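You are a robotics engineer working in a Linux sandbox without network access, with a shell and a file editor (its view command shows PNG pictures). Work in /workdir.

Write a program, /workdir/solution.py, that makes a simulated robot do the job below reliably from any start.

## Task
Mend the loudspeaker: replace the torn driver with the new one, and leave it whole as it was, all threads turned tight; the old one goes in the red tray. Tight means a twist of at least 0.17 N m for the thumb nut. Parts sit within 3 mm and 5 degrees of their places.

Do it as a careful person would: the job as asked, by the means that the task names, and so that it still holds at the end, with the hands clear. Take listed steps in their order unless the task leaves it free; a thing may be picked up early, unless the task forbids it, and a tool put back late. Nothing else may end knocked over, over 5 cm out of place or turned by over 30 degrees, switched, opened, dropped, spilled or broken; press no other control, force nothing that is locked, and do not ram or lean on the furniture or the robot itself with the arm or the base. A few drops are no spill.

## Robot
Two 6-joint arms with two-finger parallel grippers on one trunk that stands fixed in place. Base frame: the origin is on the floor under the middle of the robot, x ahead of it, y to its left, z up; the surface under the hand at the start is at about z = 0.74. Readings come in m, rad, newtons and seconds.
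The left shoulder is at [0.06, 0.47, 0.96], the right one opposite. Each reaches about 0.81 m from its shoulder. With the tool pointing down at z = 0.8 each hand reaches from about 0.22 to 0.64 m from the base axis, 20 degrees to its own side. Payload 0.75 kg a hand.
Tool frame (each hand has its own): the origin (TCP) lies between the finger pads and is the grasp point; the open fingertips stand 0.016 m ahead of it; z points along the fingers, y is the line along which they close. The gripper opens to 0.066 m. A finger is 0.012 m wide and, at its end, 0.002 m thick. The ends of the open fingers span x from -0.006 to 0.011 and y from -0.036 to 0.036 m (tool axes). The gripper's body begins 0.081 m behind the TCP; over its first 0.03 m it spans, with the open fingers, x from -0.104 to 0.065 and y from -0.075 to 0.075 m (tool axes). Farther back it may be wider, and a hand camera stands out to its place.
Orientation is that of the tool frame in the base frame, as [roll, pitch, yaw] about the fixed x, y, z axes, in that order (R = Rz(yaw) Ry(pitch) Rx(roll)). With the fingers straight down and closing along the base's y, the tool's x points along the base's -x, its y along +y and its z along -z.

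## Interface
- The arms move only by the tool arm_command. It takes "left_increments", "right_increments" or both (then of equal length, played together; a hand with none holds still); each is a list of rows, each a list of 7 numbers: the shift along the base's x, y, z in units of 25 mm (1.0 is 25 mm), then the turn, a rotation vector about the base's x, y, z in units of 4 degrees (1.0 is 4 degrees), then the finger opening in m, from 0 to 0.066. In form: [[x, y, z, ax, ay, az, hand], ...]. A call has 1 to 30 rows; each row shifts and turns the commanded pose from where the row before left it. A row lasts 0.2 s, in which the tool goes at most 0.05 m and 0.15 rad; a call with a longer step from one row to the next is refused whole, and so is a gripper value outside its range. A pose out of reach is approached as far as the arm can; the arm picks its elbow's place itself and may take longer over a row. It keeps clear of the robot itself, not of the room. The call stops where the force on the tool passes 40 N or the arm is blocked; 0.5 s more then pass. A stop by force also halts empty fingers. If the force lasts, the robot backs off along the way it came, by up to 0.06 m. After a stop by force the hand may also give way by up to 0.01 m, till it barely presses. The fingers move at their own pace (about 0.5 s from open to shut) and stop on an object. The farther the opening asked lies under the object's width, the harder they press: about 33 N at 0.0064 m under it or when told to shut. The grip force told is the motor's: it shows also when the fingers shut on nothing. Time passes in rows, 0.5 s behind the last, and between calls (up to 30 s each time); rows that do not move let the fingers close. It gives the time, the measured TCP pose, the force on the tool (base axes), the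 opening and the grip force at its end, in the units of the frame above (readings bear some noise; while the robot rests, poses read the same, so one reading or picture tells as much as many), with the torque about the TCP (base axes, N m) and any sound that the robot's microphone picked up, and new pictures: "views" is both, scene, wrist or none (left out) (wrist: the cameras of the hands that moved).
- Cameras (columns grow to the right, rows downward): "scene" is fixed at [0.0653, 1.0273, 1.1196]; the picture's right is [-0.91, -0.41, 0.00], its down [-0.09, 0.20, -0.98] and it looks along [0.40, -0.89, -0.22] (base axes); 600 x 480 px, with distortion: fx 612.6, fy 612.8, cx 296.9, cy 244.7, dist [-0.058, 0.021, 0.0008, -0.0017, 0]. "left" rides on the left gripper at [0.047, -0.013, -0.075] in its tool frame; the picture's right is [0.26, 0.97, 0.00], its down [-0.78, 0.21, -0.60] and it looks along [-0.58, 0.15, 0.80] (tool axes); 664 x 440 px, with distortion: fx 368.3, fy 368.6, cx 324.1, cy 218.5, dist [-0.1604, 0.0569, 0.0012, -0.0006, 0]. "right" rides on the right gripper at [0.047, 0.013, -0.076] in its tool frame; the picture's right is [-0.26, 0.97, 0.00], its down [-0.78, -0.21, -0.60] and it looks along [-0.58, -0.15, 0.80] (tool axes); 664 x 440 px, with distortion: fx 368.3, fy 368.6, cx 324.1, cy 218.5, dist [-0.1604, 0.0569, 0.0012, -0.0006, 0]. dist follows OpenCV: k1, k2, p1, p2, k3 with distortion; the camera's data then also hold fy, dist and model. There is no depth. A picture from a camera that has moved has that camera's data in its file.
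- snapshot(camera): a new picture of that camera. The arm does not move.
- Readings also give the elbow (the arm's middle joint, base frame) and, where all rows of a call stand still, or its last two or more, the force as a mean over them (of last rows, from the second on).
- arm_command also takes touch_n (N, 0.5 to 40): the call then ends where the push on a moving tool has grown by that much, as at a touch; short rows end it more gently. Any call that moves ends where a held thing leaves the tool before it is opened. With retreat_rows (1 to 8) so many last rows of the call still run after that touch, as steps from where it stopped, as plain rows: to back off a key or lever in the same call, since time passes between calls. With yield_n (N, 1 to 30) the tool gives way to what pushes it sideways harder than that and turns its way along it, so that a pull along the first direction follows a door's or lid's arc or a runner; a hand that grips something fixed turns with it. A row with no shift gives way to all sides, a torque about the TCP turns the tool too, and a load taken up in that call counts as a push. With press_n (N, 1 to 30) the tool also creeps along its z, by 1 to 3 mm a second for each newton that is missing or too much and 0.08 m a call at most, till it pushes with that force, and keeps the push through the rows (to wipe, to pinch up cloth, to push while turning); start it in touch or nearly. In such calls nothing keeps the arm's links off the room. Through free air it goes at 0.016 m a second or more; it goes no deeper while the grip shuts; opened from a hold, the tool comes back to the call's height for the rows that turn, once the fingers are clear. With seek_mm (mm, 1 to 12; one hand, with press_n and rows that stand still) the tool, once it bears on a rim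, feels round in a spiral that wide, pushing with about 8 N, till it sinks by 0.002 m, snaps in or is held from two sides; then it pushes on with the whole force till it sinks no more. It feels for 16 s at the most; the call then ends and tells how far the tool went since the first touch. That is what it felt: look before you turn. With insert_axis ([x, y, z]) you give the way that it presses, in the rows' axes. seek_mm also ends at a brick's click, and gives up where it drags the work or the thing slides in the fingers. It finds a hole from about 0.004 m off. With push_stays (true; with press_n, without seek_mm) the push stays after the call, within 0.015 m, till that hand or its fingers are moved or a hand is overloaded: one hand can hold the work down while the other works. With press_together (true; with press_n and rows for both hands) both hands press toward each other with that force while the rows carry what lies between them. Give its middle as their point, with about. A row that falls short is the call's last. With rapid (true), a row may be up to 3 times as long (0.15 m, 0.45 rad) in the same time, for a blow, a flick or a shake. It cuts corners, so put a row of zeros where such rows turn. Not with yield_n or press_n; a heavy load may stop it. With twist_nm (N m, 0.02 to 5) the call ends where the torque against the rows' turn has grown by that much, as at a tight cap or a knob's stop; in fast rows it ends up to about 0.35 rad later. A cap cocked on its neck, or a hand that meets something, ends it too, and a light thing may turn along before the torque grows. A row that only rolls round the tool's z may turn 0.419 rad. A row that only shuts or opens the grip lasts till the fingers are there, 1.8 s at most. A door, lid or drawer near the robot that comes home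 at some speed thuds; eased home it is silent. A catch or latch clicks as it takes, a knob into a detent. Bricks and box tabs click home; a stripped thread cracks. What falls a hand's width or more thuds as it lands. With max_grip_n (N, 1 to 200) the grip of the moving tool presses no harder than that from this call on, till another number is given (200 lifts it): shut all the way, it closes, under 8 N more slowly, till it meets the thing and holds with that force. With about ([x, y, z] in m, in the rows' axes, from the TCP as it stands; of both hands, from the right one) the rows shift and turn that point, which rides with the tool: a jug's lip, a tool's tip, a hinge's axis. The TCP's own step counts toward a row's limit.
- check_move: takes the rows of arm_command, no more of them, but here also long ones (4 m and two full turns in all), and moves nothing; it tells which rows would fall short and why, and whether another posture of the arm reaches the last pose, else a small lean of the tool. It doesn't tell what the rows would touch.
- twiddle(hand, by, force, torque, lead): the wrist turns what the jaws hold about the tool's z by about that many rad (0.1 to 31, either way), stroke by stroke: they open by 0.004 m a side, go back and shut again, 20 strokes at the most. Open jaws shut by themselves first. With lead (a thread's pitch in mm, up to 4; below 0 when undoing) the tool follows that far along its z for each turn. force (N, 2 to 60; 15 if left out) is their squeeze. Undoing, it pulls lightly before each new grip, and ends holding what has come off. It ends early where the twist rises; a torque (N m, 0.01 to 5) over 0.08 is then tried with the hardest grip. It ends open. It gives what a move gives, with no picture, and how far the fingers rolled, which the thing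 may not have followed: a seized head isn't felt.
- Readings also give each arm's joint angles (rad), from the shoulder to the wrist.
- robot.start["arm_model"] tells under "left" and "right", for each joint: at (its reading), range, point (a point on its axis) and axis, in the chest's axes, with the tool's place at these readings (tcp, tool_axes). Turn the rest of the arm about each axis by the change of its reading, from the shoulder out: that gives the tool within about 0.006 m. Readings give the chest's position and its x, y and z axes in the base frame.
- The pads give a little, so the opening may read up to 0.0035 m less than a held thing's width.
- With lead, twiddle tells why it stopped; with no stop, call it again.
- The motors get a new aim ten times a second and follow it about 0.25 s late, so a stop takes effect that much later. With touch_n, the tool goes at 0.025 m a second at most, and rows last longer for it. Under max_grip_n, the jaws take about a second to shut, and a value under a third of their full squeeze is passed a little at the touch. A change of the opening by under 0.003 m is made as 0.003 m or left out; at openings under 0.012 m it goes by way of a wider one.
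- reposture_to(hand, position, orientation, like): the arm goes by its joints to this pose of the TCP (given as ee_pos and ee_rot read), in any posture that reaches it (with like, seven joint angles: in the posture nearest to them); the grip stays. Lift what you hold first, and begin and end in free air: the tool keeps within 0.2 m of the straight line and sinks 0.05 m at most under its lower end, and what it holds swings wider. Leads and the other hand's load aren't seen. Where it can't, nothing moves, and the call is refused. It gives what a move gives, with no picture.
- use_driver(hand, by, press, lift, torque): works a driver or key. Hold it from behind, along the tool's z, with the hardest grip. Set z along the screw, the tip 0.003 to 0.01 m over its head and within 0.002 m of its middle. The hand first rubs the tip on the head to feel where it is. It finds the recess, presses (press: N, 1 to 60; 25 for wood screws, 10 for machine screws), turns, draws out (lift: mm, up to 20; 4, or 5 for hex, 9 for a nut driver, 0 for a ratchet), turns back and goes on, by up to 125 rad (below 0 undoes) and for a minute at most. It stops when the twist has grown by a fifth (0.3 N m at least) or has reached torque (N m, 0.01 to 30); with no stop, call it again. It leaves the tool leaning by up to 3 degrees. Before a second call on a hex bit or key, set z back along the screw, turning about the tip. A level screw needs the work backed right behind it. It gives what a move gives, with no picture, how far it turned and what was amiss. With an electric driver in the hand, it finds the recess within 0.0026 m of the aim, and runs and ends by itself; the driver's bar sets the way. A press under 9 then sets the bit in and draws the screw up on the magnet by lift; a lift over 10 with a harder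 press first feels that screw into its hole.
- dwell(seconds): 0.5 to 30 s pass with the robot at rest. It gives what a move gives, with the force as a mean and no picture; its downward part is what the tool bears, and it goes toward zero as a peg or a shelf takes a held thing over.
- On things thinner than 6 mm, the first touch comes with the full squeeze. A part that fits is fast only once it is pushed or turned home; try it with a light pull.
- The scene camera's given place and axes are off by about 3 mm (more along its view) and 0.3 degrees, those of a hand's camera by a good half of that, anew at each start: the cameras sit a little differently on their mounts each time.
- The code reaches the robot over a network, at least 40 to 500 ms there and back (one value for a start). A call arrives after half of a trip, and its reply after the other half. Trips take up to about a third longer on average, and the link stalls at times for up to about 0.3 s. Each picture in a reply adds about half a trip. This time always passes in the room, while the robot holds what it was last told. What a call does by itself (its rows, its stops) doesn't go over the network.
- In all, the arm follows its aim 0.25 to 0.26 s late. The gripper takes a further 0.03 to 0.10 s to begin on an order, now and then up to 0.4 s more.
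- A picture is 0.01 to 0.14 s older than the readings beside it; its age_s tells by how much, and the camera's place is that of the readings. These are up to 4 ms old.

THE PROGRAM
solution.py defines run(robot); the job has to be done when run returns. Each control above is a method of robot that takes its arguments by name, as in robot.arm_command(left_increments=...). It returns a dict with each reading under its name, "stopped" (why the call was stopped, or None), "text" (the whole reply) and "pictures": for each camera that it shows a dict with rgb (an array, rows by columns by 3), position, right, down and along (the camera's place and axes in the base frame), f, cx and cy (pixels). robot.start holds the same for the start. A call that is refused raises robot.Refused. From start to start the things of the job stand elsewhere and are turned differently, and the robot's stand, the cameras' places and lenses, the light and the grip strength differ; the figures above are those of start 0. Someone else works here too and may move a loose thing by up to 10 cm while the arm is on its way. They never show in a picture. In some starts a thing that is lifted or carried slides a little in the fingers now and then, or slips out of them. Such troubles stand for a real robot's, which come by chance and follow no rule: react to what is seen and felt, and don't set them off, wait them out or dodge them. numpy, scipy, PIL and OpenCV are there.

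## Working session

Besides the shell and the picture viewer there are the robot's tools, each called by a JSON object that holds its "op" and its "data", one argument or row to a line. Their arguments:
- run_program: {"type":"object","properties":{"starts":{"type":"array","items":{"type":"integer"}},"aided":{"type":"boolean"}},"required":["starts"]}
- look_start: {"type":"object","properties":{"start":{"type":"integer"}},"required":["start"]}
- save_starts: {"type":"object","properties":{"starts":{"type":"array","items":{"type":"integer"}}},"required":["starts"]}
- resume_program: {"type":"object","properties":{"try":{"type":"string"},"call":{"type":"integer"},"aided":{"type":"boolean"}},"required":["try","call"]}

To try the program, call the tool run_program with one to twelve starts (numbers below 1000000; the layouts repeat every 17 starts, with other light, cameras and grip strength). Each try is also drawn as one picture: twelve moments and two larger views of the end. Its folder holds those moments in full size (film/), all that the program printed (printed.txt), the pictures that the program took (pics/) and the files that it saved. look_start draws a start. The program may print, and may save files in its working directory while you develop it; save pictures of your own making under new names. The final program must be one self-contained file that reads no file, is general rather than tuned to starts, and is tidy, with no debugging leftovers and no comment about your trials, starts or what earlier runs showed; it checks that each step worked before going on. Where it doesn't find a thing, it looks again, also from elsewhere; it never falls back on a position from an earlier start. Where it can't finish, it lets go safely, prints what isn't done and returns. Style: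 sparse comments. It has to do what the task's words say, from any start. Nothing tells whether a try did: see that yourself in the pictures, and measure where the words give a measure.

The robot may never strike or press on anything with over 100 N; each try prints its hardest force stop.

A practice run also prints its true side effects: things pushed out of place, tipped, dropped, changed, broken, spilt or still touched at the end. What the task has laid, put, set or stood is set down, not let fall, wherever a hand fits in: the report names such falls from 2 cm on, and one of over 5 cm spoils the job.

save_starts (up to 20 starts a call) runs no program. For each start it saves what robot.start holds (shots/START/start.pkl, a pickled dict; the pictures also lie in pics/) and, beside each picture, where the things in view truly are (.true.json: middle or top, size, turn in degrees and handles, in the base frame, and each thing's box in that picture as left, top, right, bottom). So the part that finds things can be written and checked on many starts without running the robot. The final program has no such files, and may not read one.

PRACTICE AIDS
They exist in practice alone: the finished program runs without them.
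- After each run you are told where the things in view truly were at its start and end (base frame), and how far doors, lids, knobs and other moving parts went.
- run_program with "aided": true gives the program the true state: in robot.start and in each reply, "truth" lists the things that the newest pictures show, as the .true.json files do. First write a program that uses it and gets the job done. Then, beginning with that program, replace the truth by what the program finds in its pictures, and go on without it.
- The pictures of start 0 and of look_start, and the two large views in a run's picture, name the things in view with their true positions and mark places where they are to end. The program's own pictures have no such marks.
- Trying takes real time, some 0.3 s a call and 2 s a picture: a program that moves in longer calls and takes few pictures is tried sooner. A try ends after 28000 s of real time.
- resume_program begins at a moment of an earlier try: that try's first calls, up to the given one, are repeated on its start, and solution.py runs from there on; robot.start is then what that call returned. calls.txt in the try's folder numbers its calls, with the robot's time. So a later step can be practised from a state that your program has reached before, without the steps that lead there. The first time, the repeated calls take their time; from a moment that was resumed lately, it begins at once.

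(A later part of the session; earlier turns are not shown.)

```bash
cd /workdir && grep -v "seek\|corr \|      miss\|arm_ \|repo " runs/047_start49/log.txt | cut -c1-170; grep "seek" runs/047_start49/log.txt | awk '$6>15' | cut -c1-120 | head -20; echo; grep -v "corr \|      miss\|arm_ \|repo " runs/048_start56/log.txt | cut -c1-150 | head -60
```

```text
resume /workdir/runs/044_start49/ck_drop129.pkl
===== 1 take_off_nut right nut
  look #131 r 1.8s cab 0.68/298 jump [ 0.01  0.08  0.09 |   0.18   1.03  -0.28] ls:0.55/7 rs:0.74/24 gg:0.76/759 td:0.77/401
  look #134 r 1.8s cab 0.64/317 jump [ 0.01 -0.07  0.06 |   0.27   0.09  -0.02] ln:0.78/49 ls:0.56/17 rs:0.60/26 gg:0.78/964 td:0.78/455 nd:0.83/39
  look #136 r 2.2s cab 0.71/419 jump [ 0.00 -0.17  0.09 |   0.43   0.31  -0.04] ln:0.76/59 ls:0.64/8 rs:0.46/21 gg:0.79/814 td:0.73/405 nd:0.78/383
  look #138 r 2.6s cab 0.70/235 jump [-0.02 -0.14 -0.10 |   0.74  -1.10  -0.03] ln:0.79/51 ls:0.71/10 gg:0.77/507 td:0.70/296 nd:0.72/357
  look #140 r 2.2s cab 0.68/233 jump [ 0.22 -0.11 -0.10 |   1.07   0.49   1.54] ls:0.59/12 rs:0.71/23 gg:0.79/512 td:0.72/325 nd:0.76/587
--- grasp right nut left cost 138 lean 136 rel -0 heading 135 gap -0.6 slack 43 load 0.96 0.5s
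--- grasp right nut right cost 106 lean 136 rel -0 heading 120 gap -0.2 slack 116 load 0.80 7.7s
--- grasp right nut left cost 138 lean 136 rel -0 heading 135 gap -0.6 slack 43 load 0.96 0.5s
--- grasp right nut right cost 106 lean 136 rel -0 heading 120 gap -0.2 slack 116 load 0.80 7.3s
  look #142 r 2.6s cab 0.71/63 jump [ 0.07  0.31 -0.10 |  -1.44  -0.32  -1.23] nd:0.78/522
  look #144 r 2.1s cab 0.00/0 jump [ 0.00  0.00 -0.00 |  -0.00   0.00  -0.00] rn:0.72/180 nd:0.61/536
    sink from [  0.2  -0.3 -33.1]
    sink False [-0.4 -1.3 -1.8]
  look #158 r 2.1s cab 0.66/17 jump [-0.00  0.00  0.00 |  -0.00   0.00  -0.00] rn:0.68/223 nd:0.79/245 
      held right nut [ 0.95 135.39  0.51 |   8.69  -0.45  10.41] in cab [158.17 -85.51  0.97 | -108.73 -216.40 138.77]
  look #161 r 2.9s cab 0.00/0 jump [-0.00 -0.00 -0.00 |  -0.00   0.00   0.00] rn:0.60/224 
      held right nut [ 0.97 134.61  0.41 |   8.99  -0.38   9.54] in cab [-35.75 45.64 67.99 | -49.99 -67.76 137.04]
    sink from [  1.7   1.5 -15.7]
    sink False [ 0.4 -1.6 -1.5]
  look #174 r 2.1s cab 0.61/337 jump [-0.00 -0.05  0.12 |  -0.33   0.31   0.11] ln:0.77/50 ls:0.54/15 rs:0.67/27 gg:0.78/1026 td:0.75/499 nd:0.80/51
  look #177 r 2.3s cab 0.60/301 jump [-0.05  0.00 -0.08 |   0.13  -0.12  -0.02] ln:0.76/39 ls:0.64/19 rs:0.62/26 gg:0.77/1009 td:0.78/468 nd:0.86/27
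RECOVER right nut astray [ 1.18 -1.50 -0.01 | 409.58 -18.37 849.73] tilt 2
     TRUTH thumb nut [0.411, 0.115, 0.857] -93.0 0
     TRUTH thumb nut [0.405, -0.018, 0.857] -84.0 0
     TRUTH loudspeaker cabinet [0.462, 0.05, 0.816] -92.0 0
--- grasp right nut left cost 93 lean 12 rel -0 heading -30 gap 1.6 slack 33 load 0.92 1.9s
--- grasp right nut right cost 70 lean 4 rel -0 heading 45 gap 2.3 slack 36 load 0.90 2.7s
  look #179 r 2.0s cab 0.65/281 jump [-0.03  0.04  0.19 |  -0.12  -0.86   0.05] rn:0.70/135 rs:0.55/17 gg:0.78/772 td:0.79/311 nd:0.80/28
    sink from [  0.7   1.2 -58.4]
    sink True [-0.7 -0.7  1.2]
  look #184 r 2.0s cab 0.69/311 jump [-0.04  0.10  0.09 |  -0.25  -0.41  -0.74] rn:0.69/189 gg:0.81/398 td:0.77/111 nd:0.79/28 
      held right nut [-0.00  4.08  0.04 |   3.70  -0.19  16.61] in cab [ 0.14  0.19 46.88 | -55.64 -70.25  58.97]
  look #186 r 2.0s cab 0.61/302 jump [ 0.16 -0.22  0.01 |   0.54  -0.48   0.42] rn:0.71/190 rs:0.70/13 gg:0.79/388 td:0.71/165 
      held right nut [-0.16  4.47  0.04 |   3.75  -0.19  16.61] in cab [ 0.13  0.49 59.96 | -53.22 -66.78  59.17]
    sink from [  1.2  -0.3 -59.2]
    sink True [ 0.4  2.6 -0.1]
  look #190 r 2.0s cab 0.55/268 jump [-0.03 -0.11  0.02 |  -0.63  -0.60  -0.10] rn:0.69/140 ls:0.58/18 rs:0.66/3 gg:0.77/808 td:0.78/411
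     TRUTH thumb nut [0.411, 0.115, 0.857] -93.0 0
     TRUTH thumb nut [0.407, -0.019, 0.857] -72.0 0
     TRUTH loudspeaker cabinet [0.462, 0.05, 0.816] -92.0 0
=== CHECKPOINT 1 at call 190, wall 376 {'arm_command': 256, 'snapshot': 26, 'reposture_to': 3}
PRINT DONE
    seek #138 right nut 0.58 22 [-0.31 -1.16 -0.00 | 349.39 -162.25 737.27] tilt 1 moved [-0.31 -1.16 -0.00 |   0.43  -0
    seek #138 right nut 0.58 22 [-0.04 -1.13 -0.02 | 349.18 -162.10 737.71] tilt 1 moved [-0.04 -1.13 -0.02 |   1.35  -0
    seek #138 right nut 0.58 20 [ 0.21 -0.92 -0.01 | 348.77 -161.83 738.59] tilt 1 moved [ 0.21 -0.92 -0.01 |   3.13  -4
    seek #138 right nut 0.66 32 [ 0.05 -178.79 -0.77 | 350.70 -163.08 752.25] tilt 179 moved [-0.49  1.20 -0.03 |  -3.46
    seek #138 right nut 0.66 32 [ 0.06 -178.93 -0.69 | 350.96 -163.23 751.65] tilt 179 moved [-0.44  1.07 -0.04 |  -1.94
    seek #138 right nut 0.66 25 [ 0.11 -178.38 -0.98 | 349.75 -162.51 754.44] tilt 178 moved [-0.63  1.62 -0.07 |  -8.11
    seek #140 right nut 0.49 17 [-0.00 -179.74 -1.05 | 350.15 -162.55 751.96] tilt 179 moved [-0.67  0.26  0.00 |   0.80
    seek #140 right nut 0.49 17 [-0.00 -179.72 -1.04 | 350.21 -162.53 751.71] tilt 179 moved [-0.66  0.28  0.00 |   3.02
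    seek #140 right nut 0.49 17 [-0.00 -179.76 -0.95 | 350.18 -162.53 751.85] tilt 179 moved [-0.60  0.24  0.00 |   0.67
    seek #174 right nut 0.62 39 [ 1.25 -1.13  0.00 | 409.49 -18.35 849.65] tilt 2 moved [ 1.25 -1.13  0.00 |   0.82   0.
    seek #174 right nut 0.62 39 [ 0.94 -0.77  0.01 | 409.39 -18.47 849.78] tilt 1 moved [ 0.94 -0.77  0.01 |   0.72   0.
    seek #174 right nut 0.62 39 [ 1.07 -1.27  0.01 | 409.52 -18.41 849.69] tilt 2 moved [ 1.07 -1.27  0.01 |  -0.32   0.
    seek #174 right nut 0.45 16 [71.02 25.62 -131.32 | 417.84 -12.46 856.79] tilt 58 moved [-5.23  2.61 -0.07 |   0.22  
    seek #174 right nut 0.46 17 [69.86 24.98 -132.03 | 417.69 -12.62 856.51] tilt 57 moved [-4.97  1.54 -0.06 |   0.58  
    seek #174 right nut 0.46 17 [69.09 24.92 -132.29 | 417.56 -12.68 856.42] tilt 56 moved [-5.09  0.95 -0.06 |   0.68  
    seek #177 right nut 0.63 40 [ 1.18 -1.50 -0.01 | 409.58 -18.37 849.73] tilt 2 moved [ 1.18 -1.50 -0.01 |   0.06   0.
    seek #177 right nut 0.46 17 [64.98 22.23 -127.49 | 416.79 -12.66 856.90] tilt 54 moved [ 1.05 -1.26  0.17 |   0.86  
    seek #177 right nut 0.45 16 [63.76 22.93 -127.55 | 416.68 -12.48 856.47] tilt 53 moved [ 0.21 -1.93  0.03 |   1.21  
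    seek #177 right nut 0.45 16 [62.79 22.92 -127.76 | 416.70 -12.38 855.96] tilt 52 moved [-0.07 -2.65  0.03 |   1.58  

resume /workdir/runs/044_start56/ck_drop60.pkl
===== 0 take_off_nut left nut
  look #62 l 2.3s cab 0.71/335 jump [ 0.20  0.00 -0.13 |  -0.36   0.13  -0.18] ls:0.48/14 gg:0.79/677 td:0.77/272 rt:0.59/128
  look #65 l 2.3s cab 0.68/310 jump [-0.04 -0.07 -0.07 |   0.02  -0.03   0.46] rn:0.81/69 ls:0.59/22 rs:0.46/17 gg:0.79/1004 td:0.80/448 rt:0.62/178
  look #67 l 3.2s cab 0.73/389 jump [-0.04 -0.11 -0.08 |  -0.10   0.16   0.34] rn:0.80/59 ls:0.55/22 rs:0.65/7 gg:0.80/814 td:0.73/396 rt:0.65/265
  look #69 l 2.0s cab 0.75/229 jump [-0.01 -0.29 -0.09 |   0.43   0.37   0.78] rn:0.78/30 rs:0.86/8 gg:0.77/488 td:0.72/288
  look #72 r 2.5s cab 0.67/330 jump [ 0.09 -0.06  0.06 |   0.09  -0.55  -0.47] rn:0.72/77 ls:0.49/11 rs:0.61/21 gg:0.72/706 td:0.66/381 nd:0.65/261
  look #75 l 2.7s cab 0.71/148 jump [-0.17  0.01 -0.10 |  -1.01  -0.60   0.26] ls:0.57/20 gg:0.81/241 td:0.72/116 rt:0.56/418
  look #78 l 2.3s cab 0.76/352 jump [-0.03  0.03 -0.02 |  -0.32  -0.14   0.01] ls:0.54/20 gg:0.76/384 td:0.74/264 rt:0.61/91
  look #81 r 2.2s cab 0.72/55 jump [ 0.08  0.03  0.09 |  -0.69   0.47   0.23] nd:0.73/508
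  look #84 l 2.1s cab 0.00/0 jump [ 0.00 -0.00  0.00 |  -0.00   0.00   0.00] 
    seek #84 left nut 0.49 11 [-77.64  6.89 159.66 | 489.22 292.40 746.95] tilt 52 moved [ 5.02 -3.13 -0.01 |  -0.06  -0.20  -0.35]
    seek #84 left nut 0.47 10 [-77.59  6.13 160.02 | 489.53 292.41 746.73] tilt 52 moved [ 4.45 -3.27  0.00 |   0.37   2.03  -0.13]
    seek #84 left nut 0.48 11 [-76.82  6.44 160.25 | 488.37 292.72 747.62] tilt 51 moved [ 4.69 -3.77 -0.01 |  -0.92   0.90  -0.41]
    seek #84 left nut 0.57 15 [117.51 22.14 -113.92 | 491.96 295.92 751.51] tilt 92 moved [-1.36  1.77  0.00 |   0.60   0.85   0.83]
    seek #84 left nut 0.46 8 [125.95  8.10 -120.72 | 492.64 293.58 750.64] tilt 92 moved [-7.54  2.42  0.03 |   1.47  -1.59   0.55]
    seek #84 left nut 0.40 6 [-115.32 22.00 115.59 | 493.57 289.19 750.23] tilt 90 moved [ 1.60 -0.14 -0.00 |   1.88  -1.12   0.53]
    seek #84 left nut 0.48 12 [52.13 116.07 -24.61 | 475.77 295.44 757.61] tilt 125 moved [-3.13  0.40  0.00 |   0.51  -0.30  -0.92]
    seek #84 left nut 0.48 12 [52.22 116.01 -24.84 | 475.14 295.69 758.28] tilt 125 moved [-2.93  0.33 -0.01 |  -0.83  -1.40  -0.16]
    seek #84 left nut 0.48 12 [52.28 116.08 -24.86 | 475.41 295.61 757.99] tilt 125 moved [-2.89  0.41 -0.01 |  -0.52  -1.82  -0.12]
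    seek #84 left nut 0.44 9 [-0.01 179.51 -0.20 | 488.23 290.32 753.76] tilt 179 moved [ 0.13 -0.49 -0.01 |  -0.36  -0.00  -0.45]
    seek #84 left nut 0.43 8 [-0.00 179.35 -0.65 | 489.20 290.12 752.74] tilt 179 moved [ 0.42 -0.65 -0.00 |   0.76   0.32   0.57]
  look #87 l 2.1s cab 0.00/0 jump [ 0.00 -0.00 -0.00 |   0.00   0.00   0.00] rt:0.63/129
    seek #87 left nut 0.43 8 [-88.55 61.27 81.13 | 480.36 279.98 751.93] tilt 95 moved [-0.66  5.03 -0.00 |   0.18   1.21   1.73]
  look #90 r 2.6s cab 0.68/116 jump [ 0.22 -0.05  0.06 |  -0.28   0.58   0.17] nd:0.78/432
  look #93 l 2.0s cab 0.58/2 jump [ 0.00 -0.00 -0.00 |   0.00   0.00  -0.00] rt:0.59/247
    seek #93 left nut 0.57 19 [-15.69 86.51 16.36 | 472.20 291.21 751.57] tilt 88 moved [-0.55 -2.47  0.00 |   0.37  -0.08   1.34]
  look #95 l 2.6s cab 0.41/1 jump [ 0.00  0.00  0.00 |  -0.00   0.00   0.00] rt:0.59/226
    seek #95 left nut 0.41 6 [53.92 74.23 -57.32 | 474.47 298.67 752.05] tilt 87 moved [-7.81 -3.24  0.02 |  -0.11  -2.13  -3.00]
  look #98 r 1.9s cab 0.67/253 jump [-0.01 -0.16  0.03 |   0.88   0.49   0.07] rn:0.76/14 ls:0.38/7 rs:0.36/12 gg:0.72/187 td:0.65/226
  look #101 l 2.1s cab 0.65/126 jump [-0.27 -0.13 -0.04 |  -0.10  -1.11   2.52] ls:0.55/11 rs:0.83/4 gg:0.82/75 td:0.71/172
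    seek #101 left nut 0.42 6 [-0.56 -0.66  0.01 | 487.72 295.76 739.53] tilt 1 moved [-0.56 -0.66  0.01 |   0.69   2.24   0.88]
    seek #101 left nut 0.49 8 [-67.44  6.55 148.81 | 487.26 294.57 748.16] tilt 48 moved [-4.04 -6.70 -0.14 |  -2.03  -4.38   0.09]
    seek #101 left nut 0.54 13 [-80.43  4.00 152.22 | 491.02 295.07 747.13] tilt 56 moved [-2.27  0.59  0.01 |  -1.04  -2.92  -0.28]
    seek #101 left nut 0.57 13 [-13.68 84.76 14.18 | 475.58 293.01 750.04] tilt 86 moved [-7.94 -4.44 -0.07 |   1.41  -2.89  -1.80]
    seek #101 left nut 0.58 15 [-13.84 85.28 14.26 | 475.12 293.03 750.38] tilt 86 moved [-8.08 -3.91 -0.08 |   1.07  -0.13  -0.17]
    seek #101 left nut 0.57 14 [-13.67 85.00 14.15 | 475.42 293.05 750.17] tilt 86 moved [-7.91 -4.20 -0.06 |   1.29  -1.81  -1.19]
    seek #101 left nut 0.42 7 [-22.82 123.34 13.34 | 471.36 292.97 754.11] tilt 125 moved [-1.84 -0.09 -0.00 |   3.23  -1.21   0.14]
    seek #101 left nut 0.42 8 [-22.91 121.78 14.26 | 468.91 293.28 755.86] tilt 123 moved [-2.48 -1.64 -0.01 |   0.84  -0.52   0.51]
    seek #101 left nut 0.43 8 [53.30 112.71 -30.36 | 476.83 297.51 757.16] tilt 122 moved [ 1.15 -3.03  0.01 |  -0.13   0.73  -0.37]
  look #104 l 2.6s cab 0.49/1 jump [ 0.00  0.00 -0.00 |  -0.00  -0.00  -0.00] rt:0.59/218
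RECOVER left nut lost [ 0.00  0.00  0.00 | 362.71  23.52 849.55] tilt 0
     TRUTH thumb nut [0.479, 0.294, 0.753] -70.0 90
     TRUTH thumb nut [0.41, -0.113, 0.888] -93.0 0
     TRUTH loudspeaker cabinet [0.414, -0.046, 0.816] -93.0 0
PRINT Trying again, as the left nut is not to be found
  look #106 l 2.6s cab 0.33/5 jump [-0.00  0.00 -0.00 |   0.00   0.00   0.00] rt:0.56/213
  look #110 r 2.4s cab 0.68/301 jump [-0.19 -0.00 -0.11 |   0.07  -0.27   0.80] rn:0.63/54 ls:0.56/13 rs:0.30/17 gg:0.73/1077 td:0.71/494
  look #111 r 9.3s cab 0.68/302 jump [-0.05  0.00  0.00 |  -0.24  -0.57  -0.14] rn:0.65/55 ls:0.56/13 rs:0.34/17 gg:0.73/1078 td:0.70/495
  look #115 l 2.7s cab 0.67/316 jump [ 0.12  0.02 -0.03 |   0.20   0.69   0.33] rn:0.81/69 ls:0.57/21 rs:0.83/7 gg:0.79/999 td:0.78/452 rt:0.62/177
  look #117 l 3.8s cab 0.73/399 jump [ 0.02 -0.09  0.05 |   0.40   0.51   0.29] rn:0.80/59 ls:0.48/22 rs:0.51/7 gg:0.80/786 td:0.72/397 rt:0.59/200
  look #119 l 2.3s cab 0.76/229 jump [ 0.02 -0.18  0.03 |   0.54   0.53   0.28] rn:0.80/24 rs:0.82/10 gg:0.76/471 td:0.71/273
  look #122 r 2.5s cab 0.67/343 jump [ 0.04 -0.09  0.01 |   0.37   0.20   0.27] rn:0.70/76 ls:0.56/10 rs:0.61/21 gg:0.72/706 td:0.66/378 nd:0.64/259
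  look #125 l 2.3s cab 0.72/150 jump [-0.11  0.02 -0.08 |  -0.70  -0.40   0.07] ls:0.62/20 gg:0.81/248 td:0.72/121 rt:0.56/422
  look #128 l 2.4s cab 0.75/344 jump [-0.08  0.05  0.07 |  -0.12   0.12   0.31] ls:0.59/20 gg:0.77/391 td:0.75/272 rt:0.62/93
  look #131 r 2.2s cab 0.73/55 jump [ 0.07 -0.03 -0.01 |   0.18   0.14   0.40] nd:0.72/510
  look #134 l 1.8s cab 0.00/0 jump [-0.00  0.00  0.00 |   0.00  -0.00   0.00] 
    seek #134 left nut 0.40 6 [ 0.43  0.71 -0.01 | 486.08 291.74 737.58] tilt 1 moved [ 0.43  0.71 -0.01 |   1.75   2.51  -0.86]
    seek #134 left nut 0.48 11 [-78.20  6.11 159.72 | 489.08 292.98 745.82] tilt 52 moved [ 4.44 -2.83 -0.01 |  -0.06  -0.46  -0.79]
    seek #134 left nut 0.48 11 [-77.62  5.97 160.07 | 488.81 293.02 745.83] tilt 52 moved [ 4.34 -3.26 -0.00 |   0.52   1.77   0.04]
```

```bash
cd /workdir && ls && wc -l src/*.py && cp -r src src_048
```

```text
__pycache__
build.py
ctx.sh
dev.py
e1.py
ed.py
geo0.py
harness.py
kin0.py
lags.sh
last.sh
lg.sh
lib.py
mont.py
pics
rep.py
replay.py
rr.py
runs
sb.sh
seq.py
shots
sm.sh
solution.py
sp.sh
src
src_034
src_038
src_040
src_041
src_043
src_044
start0
stops.sh
t1.py
t10.py
t11.py
t12.py
t13.py
t14.py
t15.py
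t16.py
t17.py
t18.py
t19.py
t2.py
t20.py
t21.py
t22.py
t3.py
t30.py
t31.py
t32.py
t33.py
t34.py
t35.py
t36.py
t37.py
t38.py
t4.py
t40.py
t41.py
t42.py
t43.py
t44.py
t45.py
t46.py
t47.py
t48.py
t5.py
t6.py
t7.py
t8.py
t9.py
tab.py
v
viz.py
   84 src/a_geom.py
  245 src/b_shapes.py
  383 src/c_vision.py
  426 src/d_arm.py
  222 src/e_bench.py
  644 src/f_job.py
 2004 total
```

```bash
cd /workdir && cat src/a_geom.py src/b_shapes.py
```

```text
from contextlib import suppress
from copy import copy
from itertools import chain

import cv2
import numpy as np
from scipy.spatial import ConvexHull
from scipy.spatial.transform import Rotation

MM = 0.001
DEG = np.pi / 180
X, Y, Z = np.eye(3)


# ---------------------------------------------------------------- rigid poses

def turn(vector):
    return cv2.Rodrigues(np.asarray(vector, float))[0]


def turn_of(matrix):
    return Rotation.from_matrix(matrix[:3, :3]).as_rotvec()


def pose(place=(0, 0, 0), axes=None):
    result = np.eye(4)
    result[:3, 3] = place
    if axes is not None:
        result[:3, :3] = axes
    return result


def inv(p):
    return pose(-p[:3, :3].T @ p[:3, 3], p[:3, :3].T)


def nudge(six):
    return pose(six[3:], turn(six[:3]))


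def six_of(p):
    return np.r_[turn_of(p), p[:3, 3]]


def apply(p, points):
    return points @ p[:3, :3].T + p[:3, 3]


def shifted(p, by):
    return pose(p[:3, 3] + by, p[:3, :3])


def yaw_of(p):
    return np.arctan2(p[1, 0] - p[0, 1], p[0, 0] + p[1, 1])


def tilt_of(p):
    return np.arccos(np.clip(p[2, 2], -1, 1))


def level(place, yaw=0.0):
    return pose(place, turn(Z * yaw))


def wrap(angle, period=2 * np.pi):
    return (angle + period / 2) % period - period / 2


def unit(v):
    return v / np.maximum(np.linalg.norm(v, axis=-1, keepdims=True), 1e-12)


def cross_matrix(v):
    return np.array([[0, -v[2], v[1]], [v[2], 0, -v[0]], [-v[1], v[0], 0]])


def adjoint(p):
    axes = p[:3, :3]
    return np.block([[axes, np.zeros((3, 3))], [cross_matrix(p[:3, 3]) @ axes, axes]])


def spread(tilt, yaw, side, height):
    """Covariance of a pose in its own frame, from degrees and millimetres."""
    return np.diag(np.r_[np.array([tilt, tilt, yaw]) * DEG, np.array([side, side, height]) * MM] ** 2)


# ---------------------------------------------------------------- the parts' shapes (given in mm)

def scatter(count):
    return (np.arange(count) * 0.6180339887 + 0.31) % 1


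class Shape:
    """Upright boxes and cylinders that hide things, and the edges that show in a picture."""

    STEP = 0.4

    def __init__(self, size):
        self.size = size * MM
        self.solids, self.walls, self.curves = [], [], []

    def curve(self, points, tangents, weight):
        self.curves.append(np.c_[points * MM, tangents, scatter(len(points)), np.full(len(points), weight)])

    def line(self, a, b, weight=1.0):
        a, b = np.array(a, float), np.array(b, float)
        length = np.linalg.norm(b - a)
        at = np.arange(0.5, length - 0.5, self.STEP)[:, None]
        self.curve(a + at * (b - a) / length, np.tile((b - a) / length, (len(at), 1)), weight)

    def circle(self, x, y, z, radius, weight=1.0):
        a = np.linspace(0, 2 * np.pi, int(2 * np.pi * radius / self.STEP), endpoint=False)
        c, s = np.cos(a), np.sin(a)
        self.curve(np.c_[x + radius * c, y + radius * s, z + 0 * a], np.c_[-s, c, 0 * a], weight)

    def rectangle(self, x0, x1, y0, y1, z, weight=1.0):
        corners = [(x0, y0, z), (x1, y0, z), (x1, y1, z), (x0, y1, z)]
        for i in range(4):
            self.line(corners[i - 1], corners[i], weight)

    def box(self, x0, x1, y0, y1, z0, z1, hole=None, weight=1.0):
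        self.solids.append((np.array([x0, x1, y0, y1]) * MM, z0 * MM, z1 * MM, hole and np.array(hole) * MM))
        if weight:
            self.rectangle(x0, x1, y0, y1, z0, weight)
            self.rectangle(x0, x1, y0, y1, z1, weight)
            for x, y in (x0, y0), (x1, y0), (x1, y1), (x0, y1):
                self.line((x, y, z0), (x, y, z1), weight)
            if hole:
                self.circle(*hole[:2], z0, hole[2], weight)
                self.circle(*hole[:2], z1, hole[2], weight)

    def tube(self, x, y, inner, outer, z0, z1, weight=1.0, ends=(True, True)):
        hole = np.array([x, y, inner]) * MM if inner else None
        self.solids.append((np.array([x, y, outer]) * MM, z0 * MM, z1 * MM, hole))
        if weight:
            self.walls.append((x * MM, y * MM, outer * MM, np.arange(z0 + 0.5, z1 - 0.5, self.STEP) * MM, weight))
            for z, shown in zip((z0, z1), ends):
                for radius in inner, outer:
                    if radius and shown:
                        self.circle(x, y, z, radius, weight)

    def merge(self):
        """Drops the edges that lie where two solids join."""
        edges = np.vstack(self.curves)
        x, y, z = edges[:, :3].T
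        gap = 0.05 * MM
        for base, z0, z1, hole in self.solids:
            inside = (z > z0 - gap) & (z < z1 + gap)
            if len(base) == 3:
                inside &= np.hypot(x - base[0], y - base[1]) < base[2] - gap
            else:
                inside &= (x > base[0] + gap) & (x < base[1] - gap) & (y > base[2] + gap) & (y < base[3] - gap)
            if hole is not None:
                inside &= np.hypot(x - hole[0], y - hole[1]) > hole[2] + gap
            edges[inside, 7] = 0
        self.curves = [edges[edges[:, 7] > 0]]

    def edges(self, eye):
        """Rows of point, tangent, rank and weight, with the outlines of the cylinders as seen from eye."""
        if len(self.curves) > 1:
            self.curves = [np.vstack(self.curves)]
        rows = list(self.curves)
        for x, y, radius, heights, weight in self.walls:
            away = np.hypot(eye[0] - x, eye[1] - y)
            if away > 1.2 * radius:
                for side in -1, 1:
                    a = np.arctan2(eye[1] - y, eye[0] - x) + side * np.arccos(radius / away)
                    row = np.tile([x + radius * np.cos(a), y + radius * np.sin(a), 0, 0, 0, 1, 0, weight],
                                  (len(heights), 1))
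                    row[:, 2], row[:, 6] = heights, scatter(len(heights))
                    rows.append(row)
        return np.vstack(rows)

    def hides(self, eye, points):
        ray = points - eye
        ray[np.abs(ray) < 1e-9] = 1e-9
        length = np.linalg.norm(ray, axis=1)
        flat = ray[:, 0] ** 2 + ray[:, 1] ** 2

        def slab(axis, low, high):
            a, b = (low - eye[axis]) / ray[:, axis], (high - eye[axis]) / ray[:, axis]
            return np.minimum(a, b), np.maximum(a, b)

        def disc(x, y, radius):
            middle = ((x - eye[0]) * ray[:, 0] + (y - eye[1]) * ray[:, 1]) / flat
            half = np.sqrt(np.maximum(middle ** 2 - ((x - eye[0]) ** 2 + (y - eye[1]) ** 2 - radius ** 2) / flat, 0))
            return middle - half, middle + half

        def both(a, b):
            return np.maximum(a[0], b[0]), np.minimum(a[1], b[1])

        hidden = np.zeros(len(points), bool)
        for base, z0, z1, hole in self.solids:
            span = disc(*base) if len(base) == 3 else both(slab(0, *base[:2]), slab(1, *base[2:]))
            span = both(both(span, slab(2, z0, z1)), (0, 1))
            through = span[1] - span[0]
            if hole is not None:
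                free = both(span, disc(*hole))
                through -= np.maximum(free[1] - free[0], 0)
            hidden |= through * length > 0.1 * MM
        return hidden

    def gap(self, points):
        """About how far the nearest of the points is from the solids."""
        x, y, z = points[np.linalg.norm(points[:, :2], axis=1) < self.size + 0.02].T
        least = 0.02
        for base, z0, z1, hole in self.solids:
            if len(base) == 3:
                away = np.hypot(x - base[0], y - base[1]) - base[2]
            else:
                away = np.max([base[0] - x, x - base[1], base[2] - y, y - base[3]], axis=0)
            if hole is not None:
                away = np.maximum(away, hole[2] - np.hypot(x - hole[0], y - hole[1]))
            least = np.max([away, z0 - z, z - z1], axis=0).min(initial=least)
        return least


STUD_Y, STUD_TOP = 67, 43.5
CABINET_HEIGHT, CABINET_HALF = 110, 85 * MM
DRIVER_FOOT = 48


def cabinet_shape():
    """Origin in the middle of the baffle, the studs along y, the label toward -x."""
    s = Shape(130)
    s.box(-85, 85, -85, 85, -CABINET_HEIGHT, 0, hole=(0, 0, 47), weight=0)
    s.rectangle(-85, 85, -85, 85, 0)
    s.rectangle(-85, 85, -85, 85, -8.5, 0.3)
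    s.rectangle(-85, 85, -85, 85, -CABINET_HEIGHT, 0.3)
    s.rectangle(-78.8, -67.5, -25.5, 25.5, 0.4)
    for a in -1, 1:
        s.tube(0, a * STUD_Y, 0, 3, 0, 42.5, ends=(True, False))
        s.circle(0, a * STUD_Y, 43.8, 2)
        for b in -1, 1:
            s.circle(77 * a, 77 * b, 0.3, 1.8)
            s.line((85 * a, 85 * b, 0), (85 * a, 85 * b, -CABINET_HEIGHT), 0.5)
    return s


def driver_shape():
    """Origin in the middle of the flange's underside, the ears along y."""
    s = Shape(80)
    s.tube(0, 0, 38, 56, 0.5, 4)
    s.box(-11, 11, 50, 77.3, 0.5, 4, hole=(0, STUD_Y, 4))
    s.box(-11, 11, -77.3, -50, 0.5, 4, hole=(0, -STUD_Y, 4))
    s.merge()
    s.circle(0, 0, 4.2, 45)
    s.tube(0, 0, 0, 10.1, -16, 12, ends=(False, True))
    s.tube(0, 0, 0, 6, 12, 17, weight=0)
    s.circle(0, 0, 20.5, 3)
    return s


def guard_shape():
    """Origin in the middle of the ring's underside, the ears along y."""
    s = Shape(80)
    s.tube(0, 0, 50, 56, 0.5, 5)
    s.box(-11, 11, 53, 77.3, 0.5, 5, hole=(0, STUD_Y, 4))
    s.box(-11, 11, -77.3, -53, 0.5, 5, hole=(0, -STUD_Y, 4))
    s.merge()
    for x, half in (-28, 41), (0, 50), (28, 41):
        s.box(x - 1.5, x + 1.5, -half, half, 1, 4.5)
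    s.box(-6, 6, -15, 15, 4, 17.6, weight=0)
    s.rectangle(-6, 6, -15, 15, 17.6)
    return s


def sleeve_shape():
    s = Shape(25)
    s.tube(0, 0, 3.5, 7.55, 0, 22)
    return s


def nut_shape():
    s = Shape(20)
    s.tube(0, 0, 3.3, 12.4, 13.5, 14, ends=(False, True))
    s.tube(0, 0, 3.3, 12.8, 4.7, 13.5, ends=(True, False))
    s.tube(0, 0, 3.3, 7, 0, 4.7, weight=0)
    s.circle(0, 0, 4.7, 7.1, 2.0)
    s.circle(0, 0, 0, 3.3, 2.0)
    return s


TRAY_SIZE, TRAY_FLOOR = np.array([200, 170]) * MM, 5 * MM


def tray_shape():
    s = Shape(130)
    for x0, x1, y0, y1 in (-100, 100, -85, -78), (-100, 100, 78, 85), (-100, -93, -85, 85), (93, 100, -85, 85):
        s.box(x0, x1, y0, y1, 0, 28, weight=0)
    s.rectangle(-100, 100, -85, 85, 28)
    s.rectangle(-100, 100, -85, 85, 0)
    s.rectangle(-93, 93, -78, 78, 28, 0.3)
    s.rectangle(-93, 93, -78, 78, 5, 0.5)
    return s


FINGERTIP = 16 * MM
FINGER_HULLS = [
    [(8.3, 0, 16), (8.3, 1.7, 16), (-1, 0, 16), (20.7, 29.5, -46), (20.7, 0, -46), (-30, 7.8, -62), (0, 30, -62)],
    [(26.5, 3.5, -46), (26.5, 23, -46), (27.5, 3.5, -54), (27.5, 23, -54), (15, 3.5, -64), (15, 23, -64)],
]


def fingers_shape(opening):
    """The fingers' outlines, in the tool's frame."""
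    s = Shape(60)
    half = opening / MM / 2
    for side in -1, 1:
        s.line((8.5, side * (half + 2.1), 15), (15.9, side * (half + 18.7), -22))
        s.line((7.8, side * half, 16), (-0.5, side * half, 16), 3.0)
        s.line((-1.7, side * (half + 0.2), 14), (-19.5, side * (half + 5), -34))
    return s


def finger_corners(opening):
    return [(np.array(hull) * MM + Y * opening / 2) * [1, side, 1] for hull in FINGER_HULLS for side in (1, -1)]


def finger_points(opening):
    """For each convex piece of the fingers, points that fill it."""
    return [np.unique(np.linspace(corners[:, None], corners[None], 14).reshape(-1, 3).round(5), axis=0)
            for corners in finger_corners(opening)]


def hand_points(opening):
    body = np.mgrid[-104:66:6.5, -75:76:6, -111:-80:30].reshape(3, -1).T
    camera = np.mgrid[30:66:5, -35:36:5, -68:-67].reshape(3, -1).T
    return np.vstack(finger_points(opening) + [body * MM, camera * MM])
```

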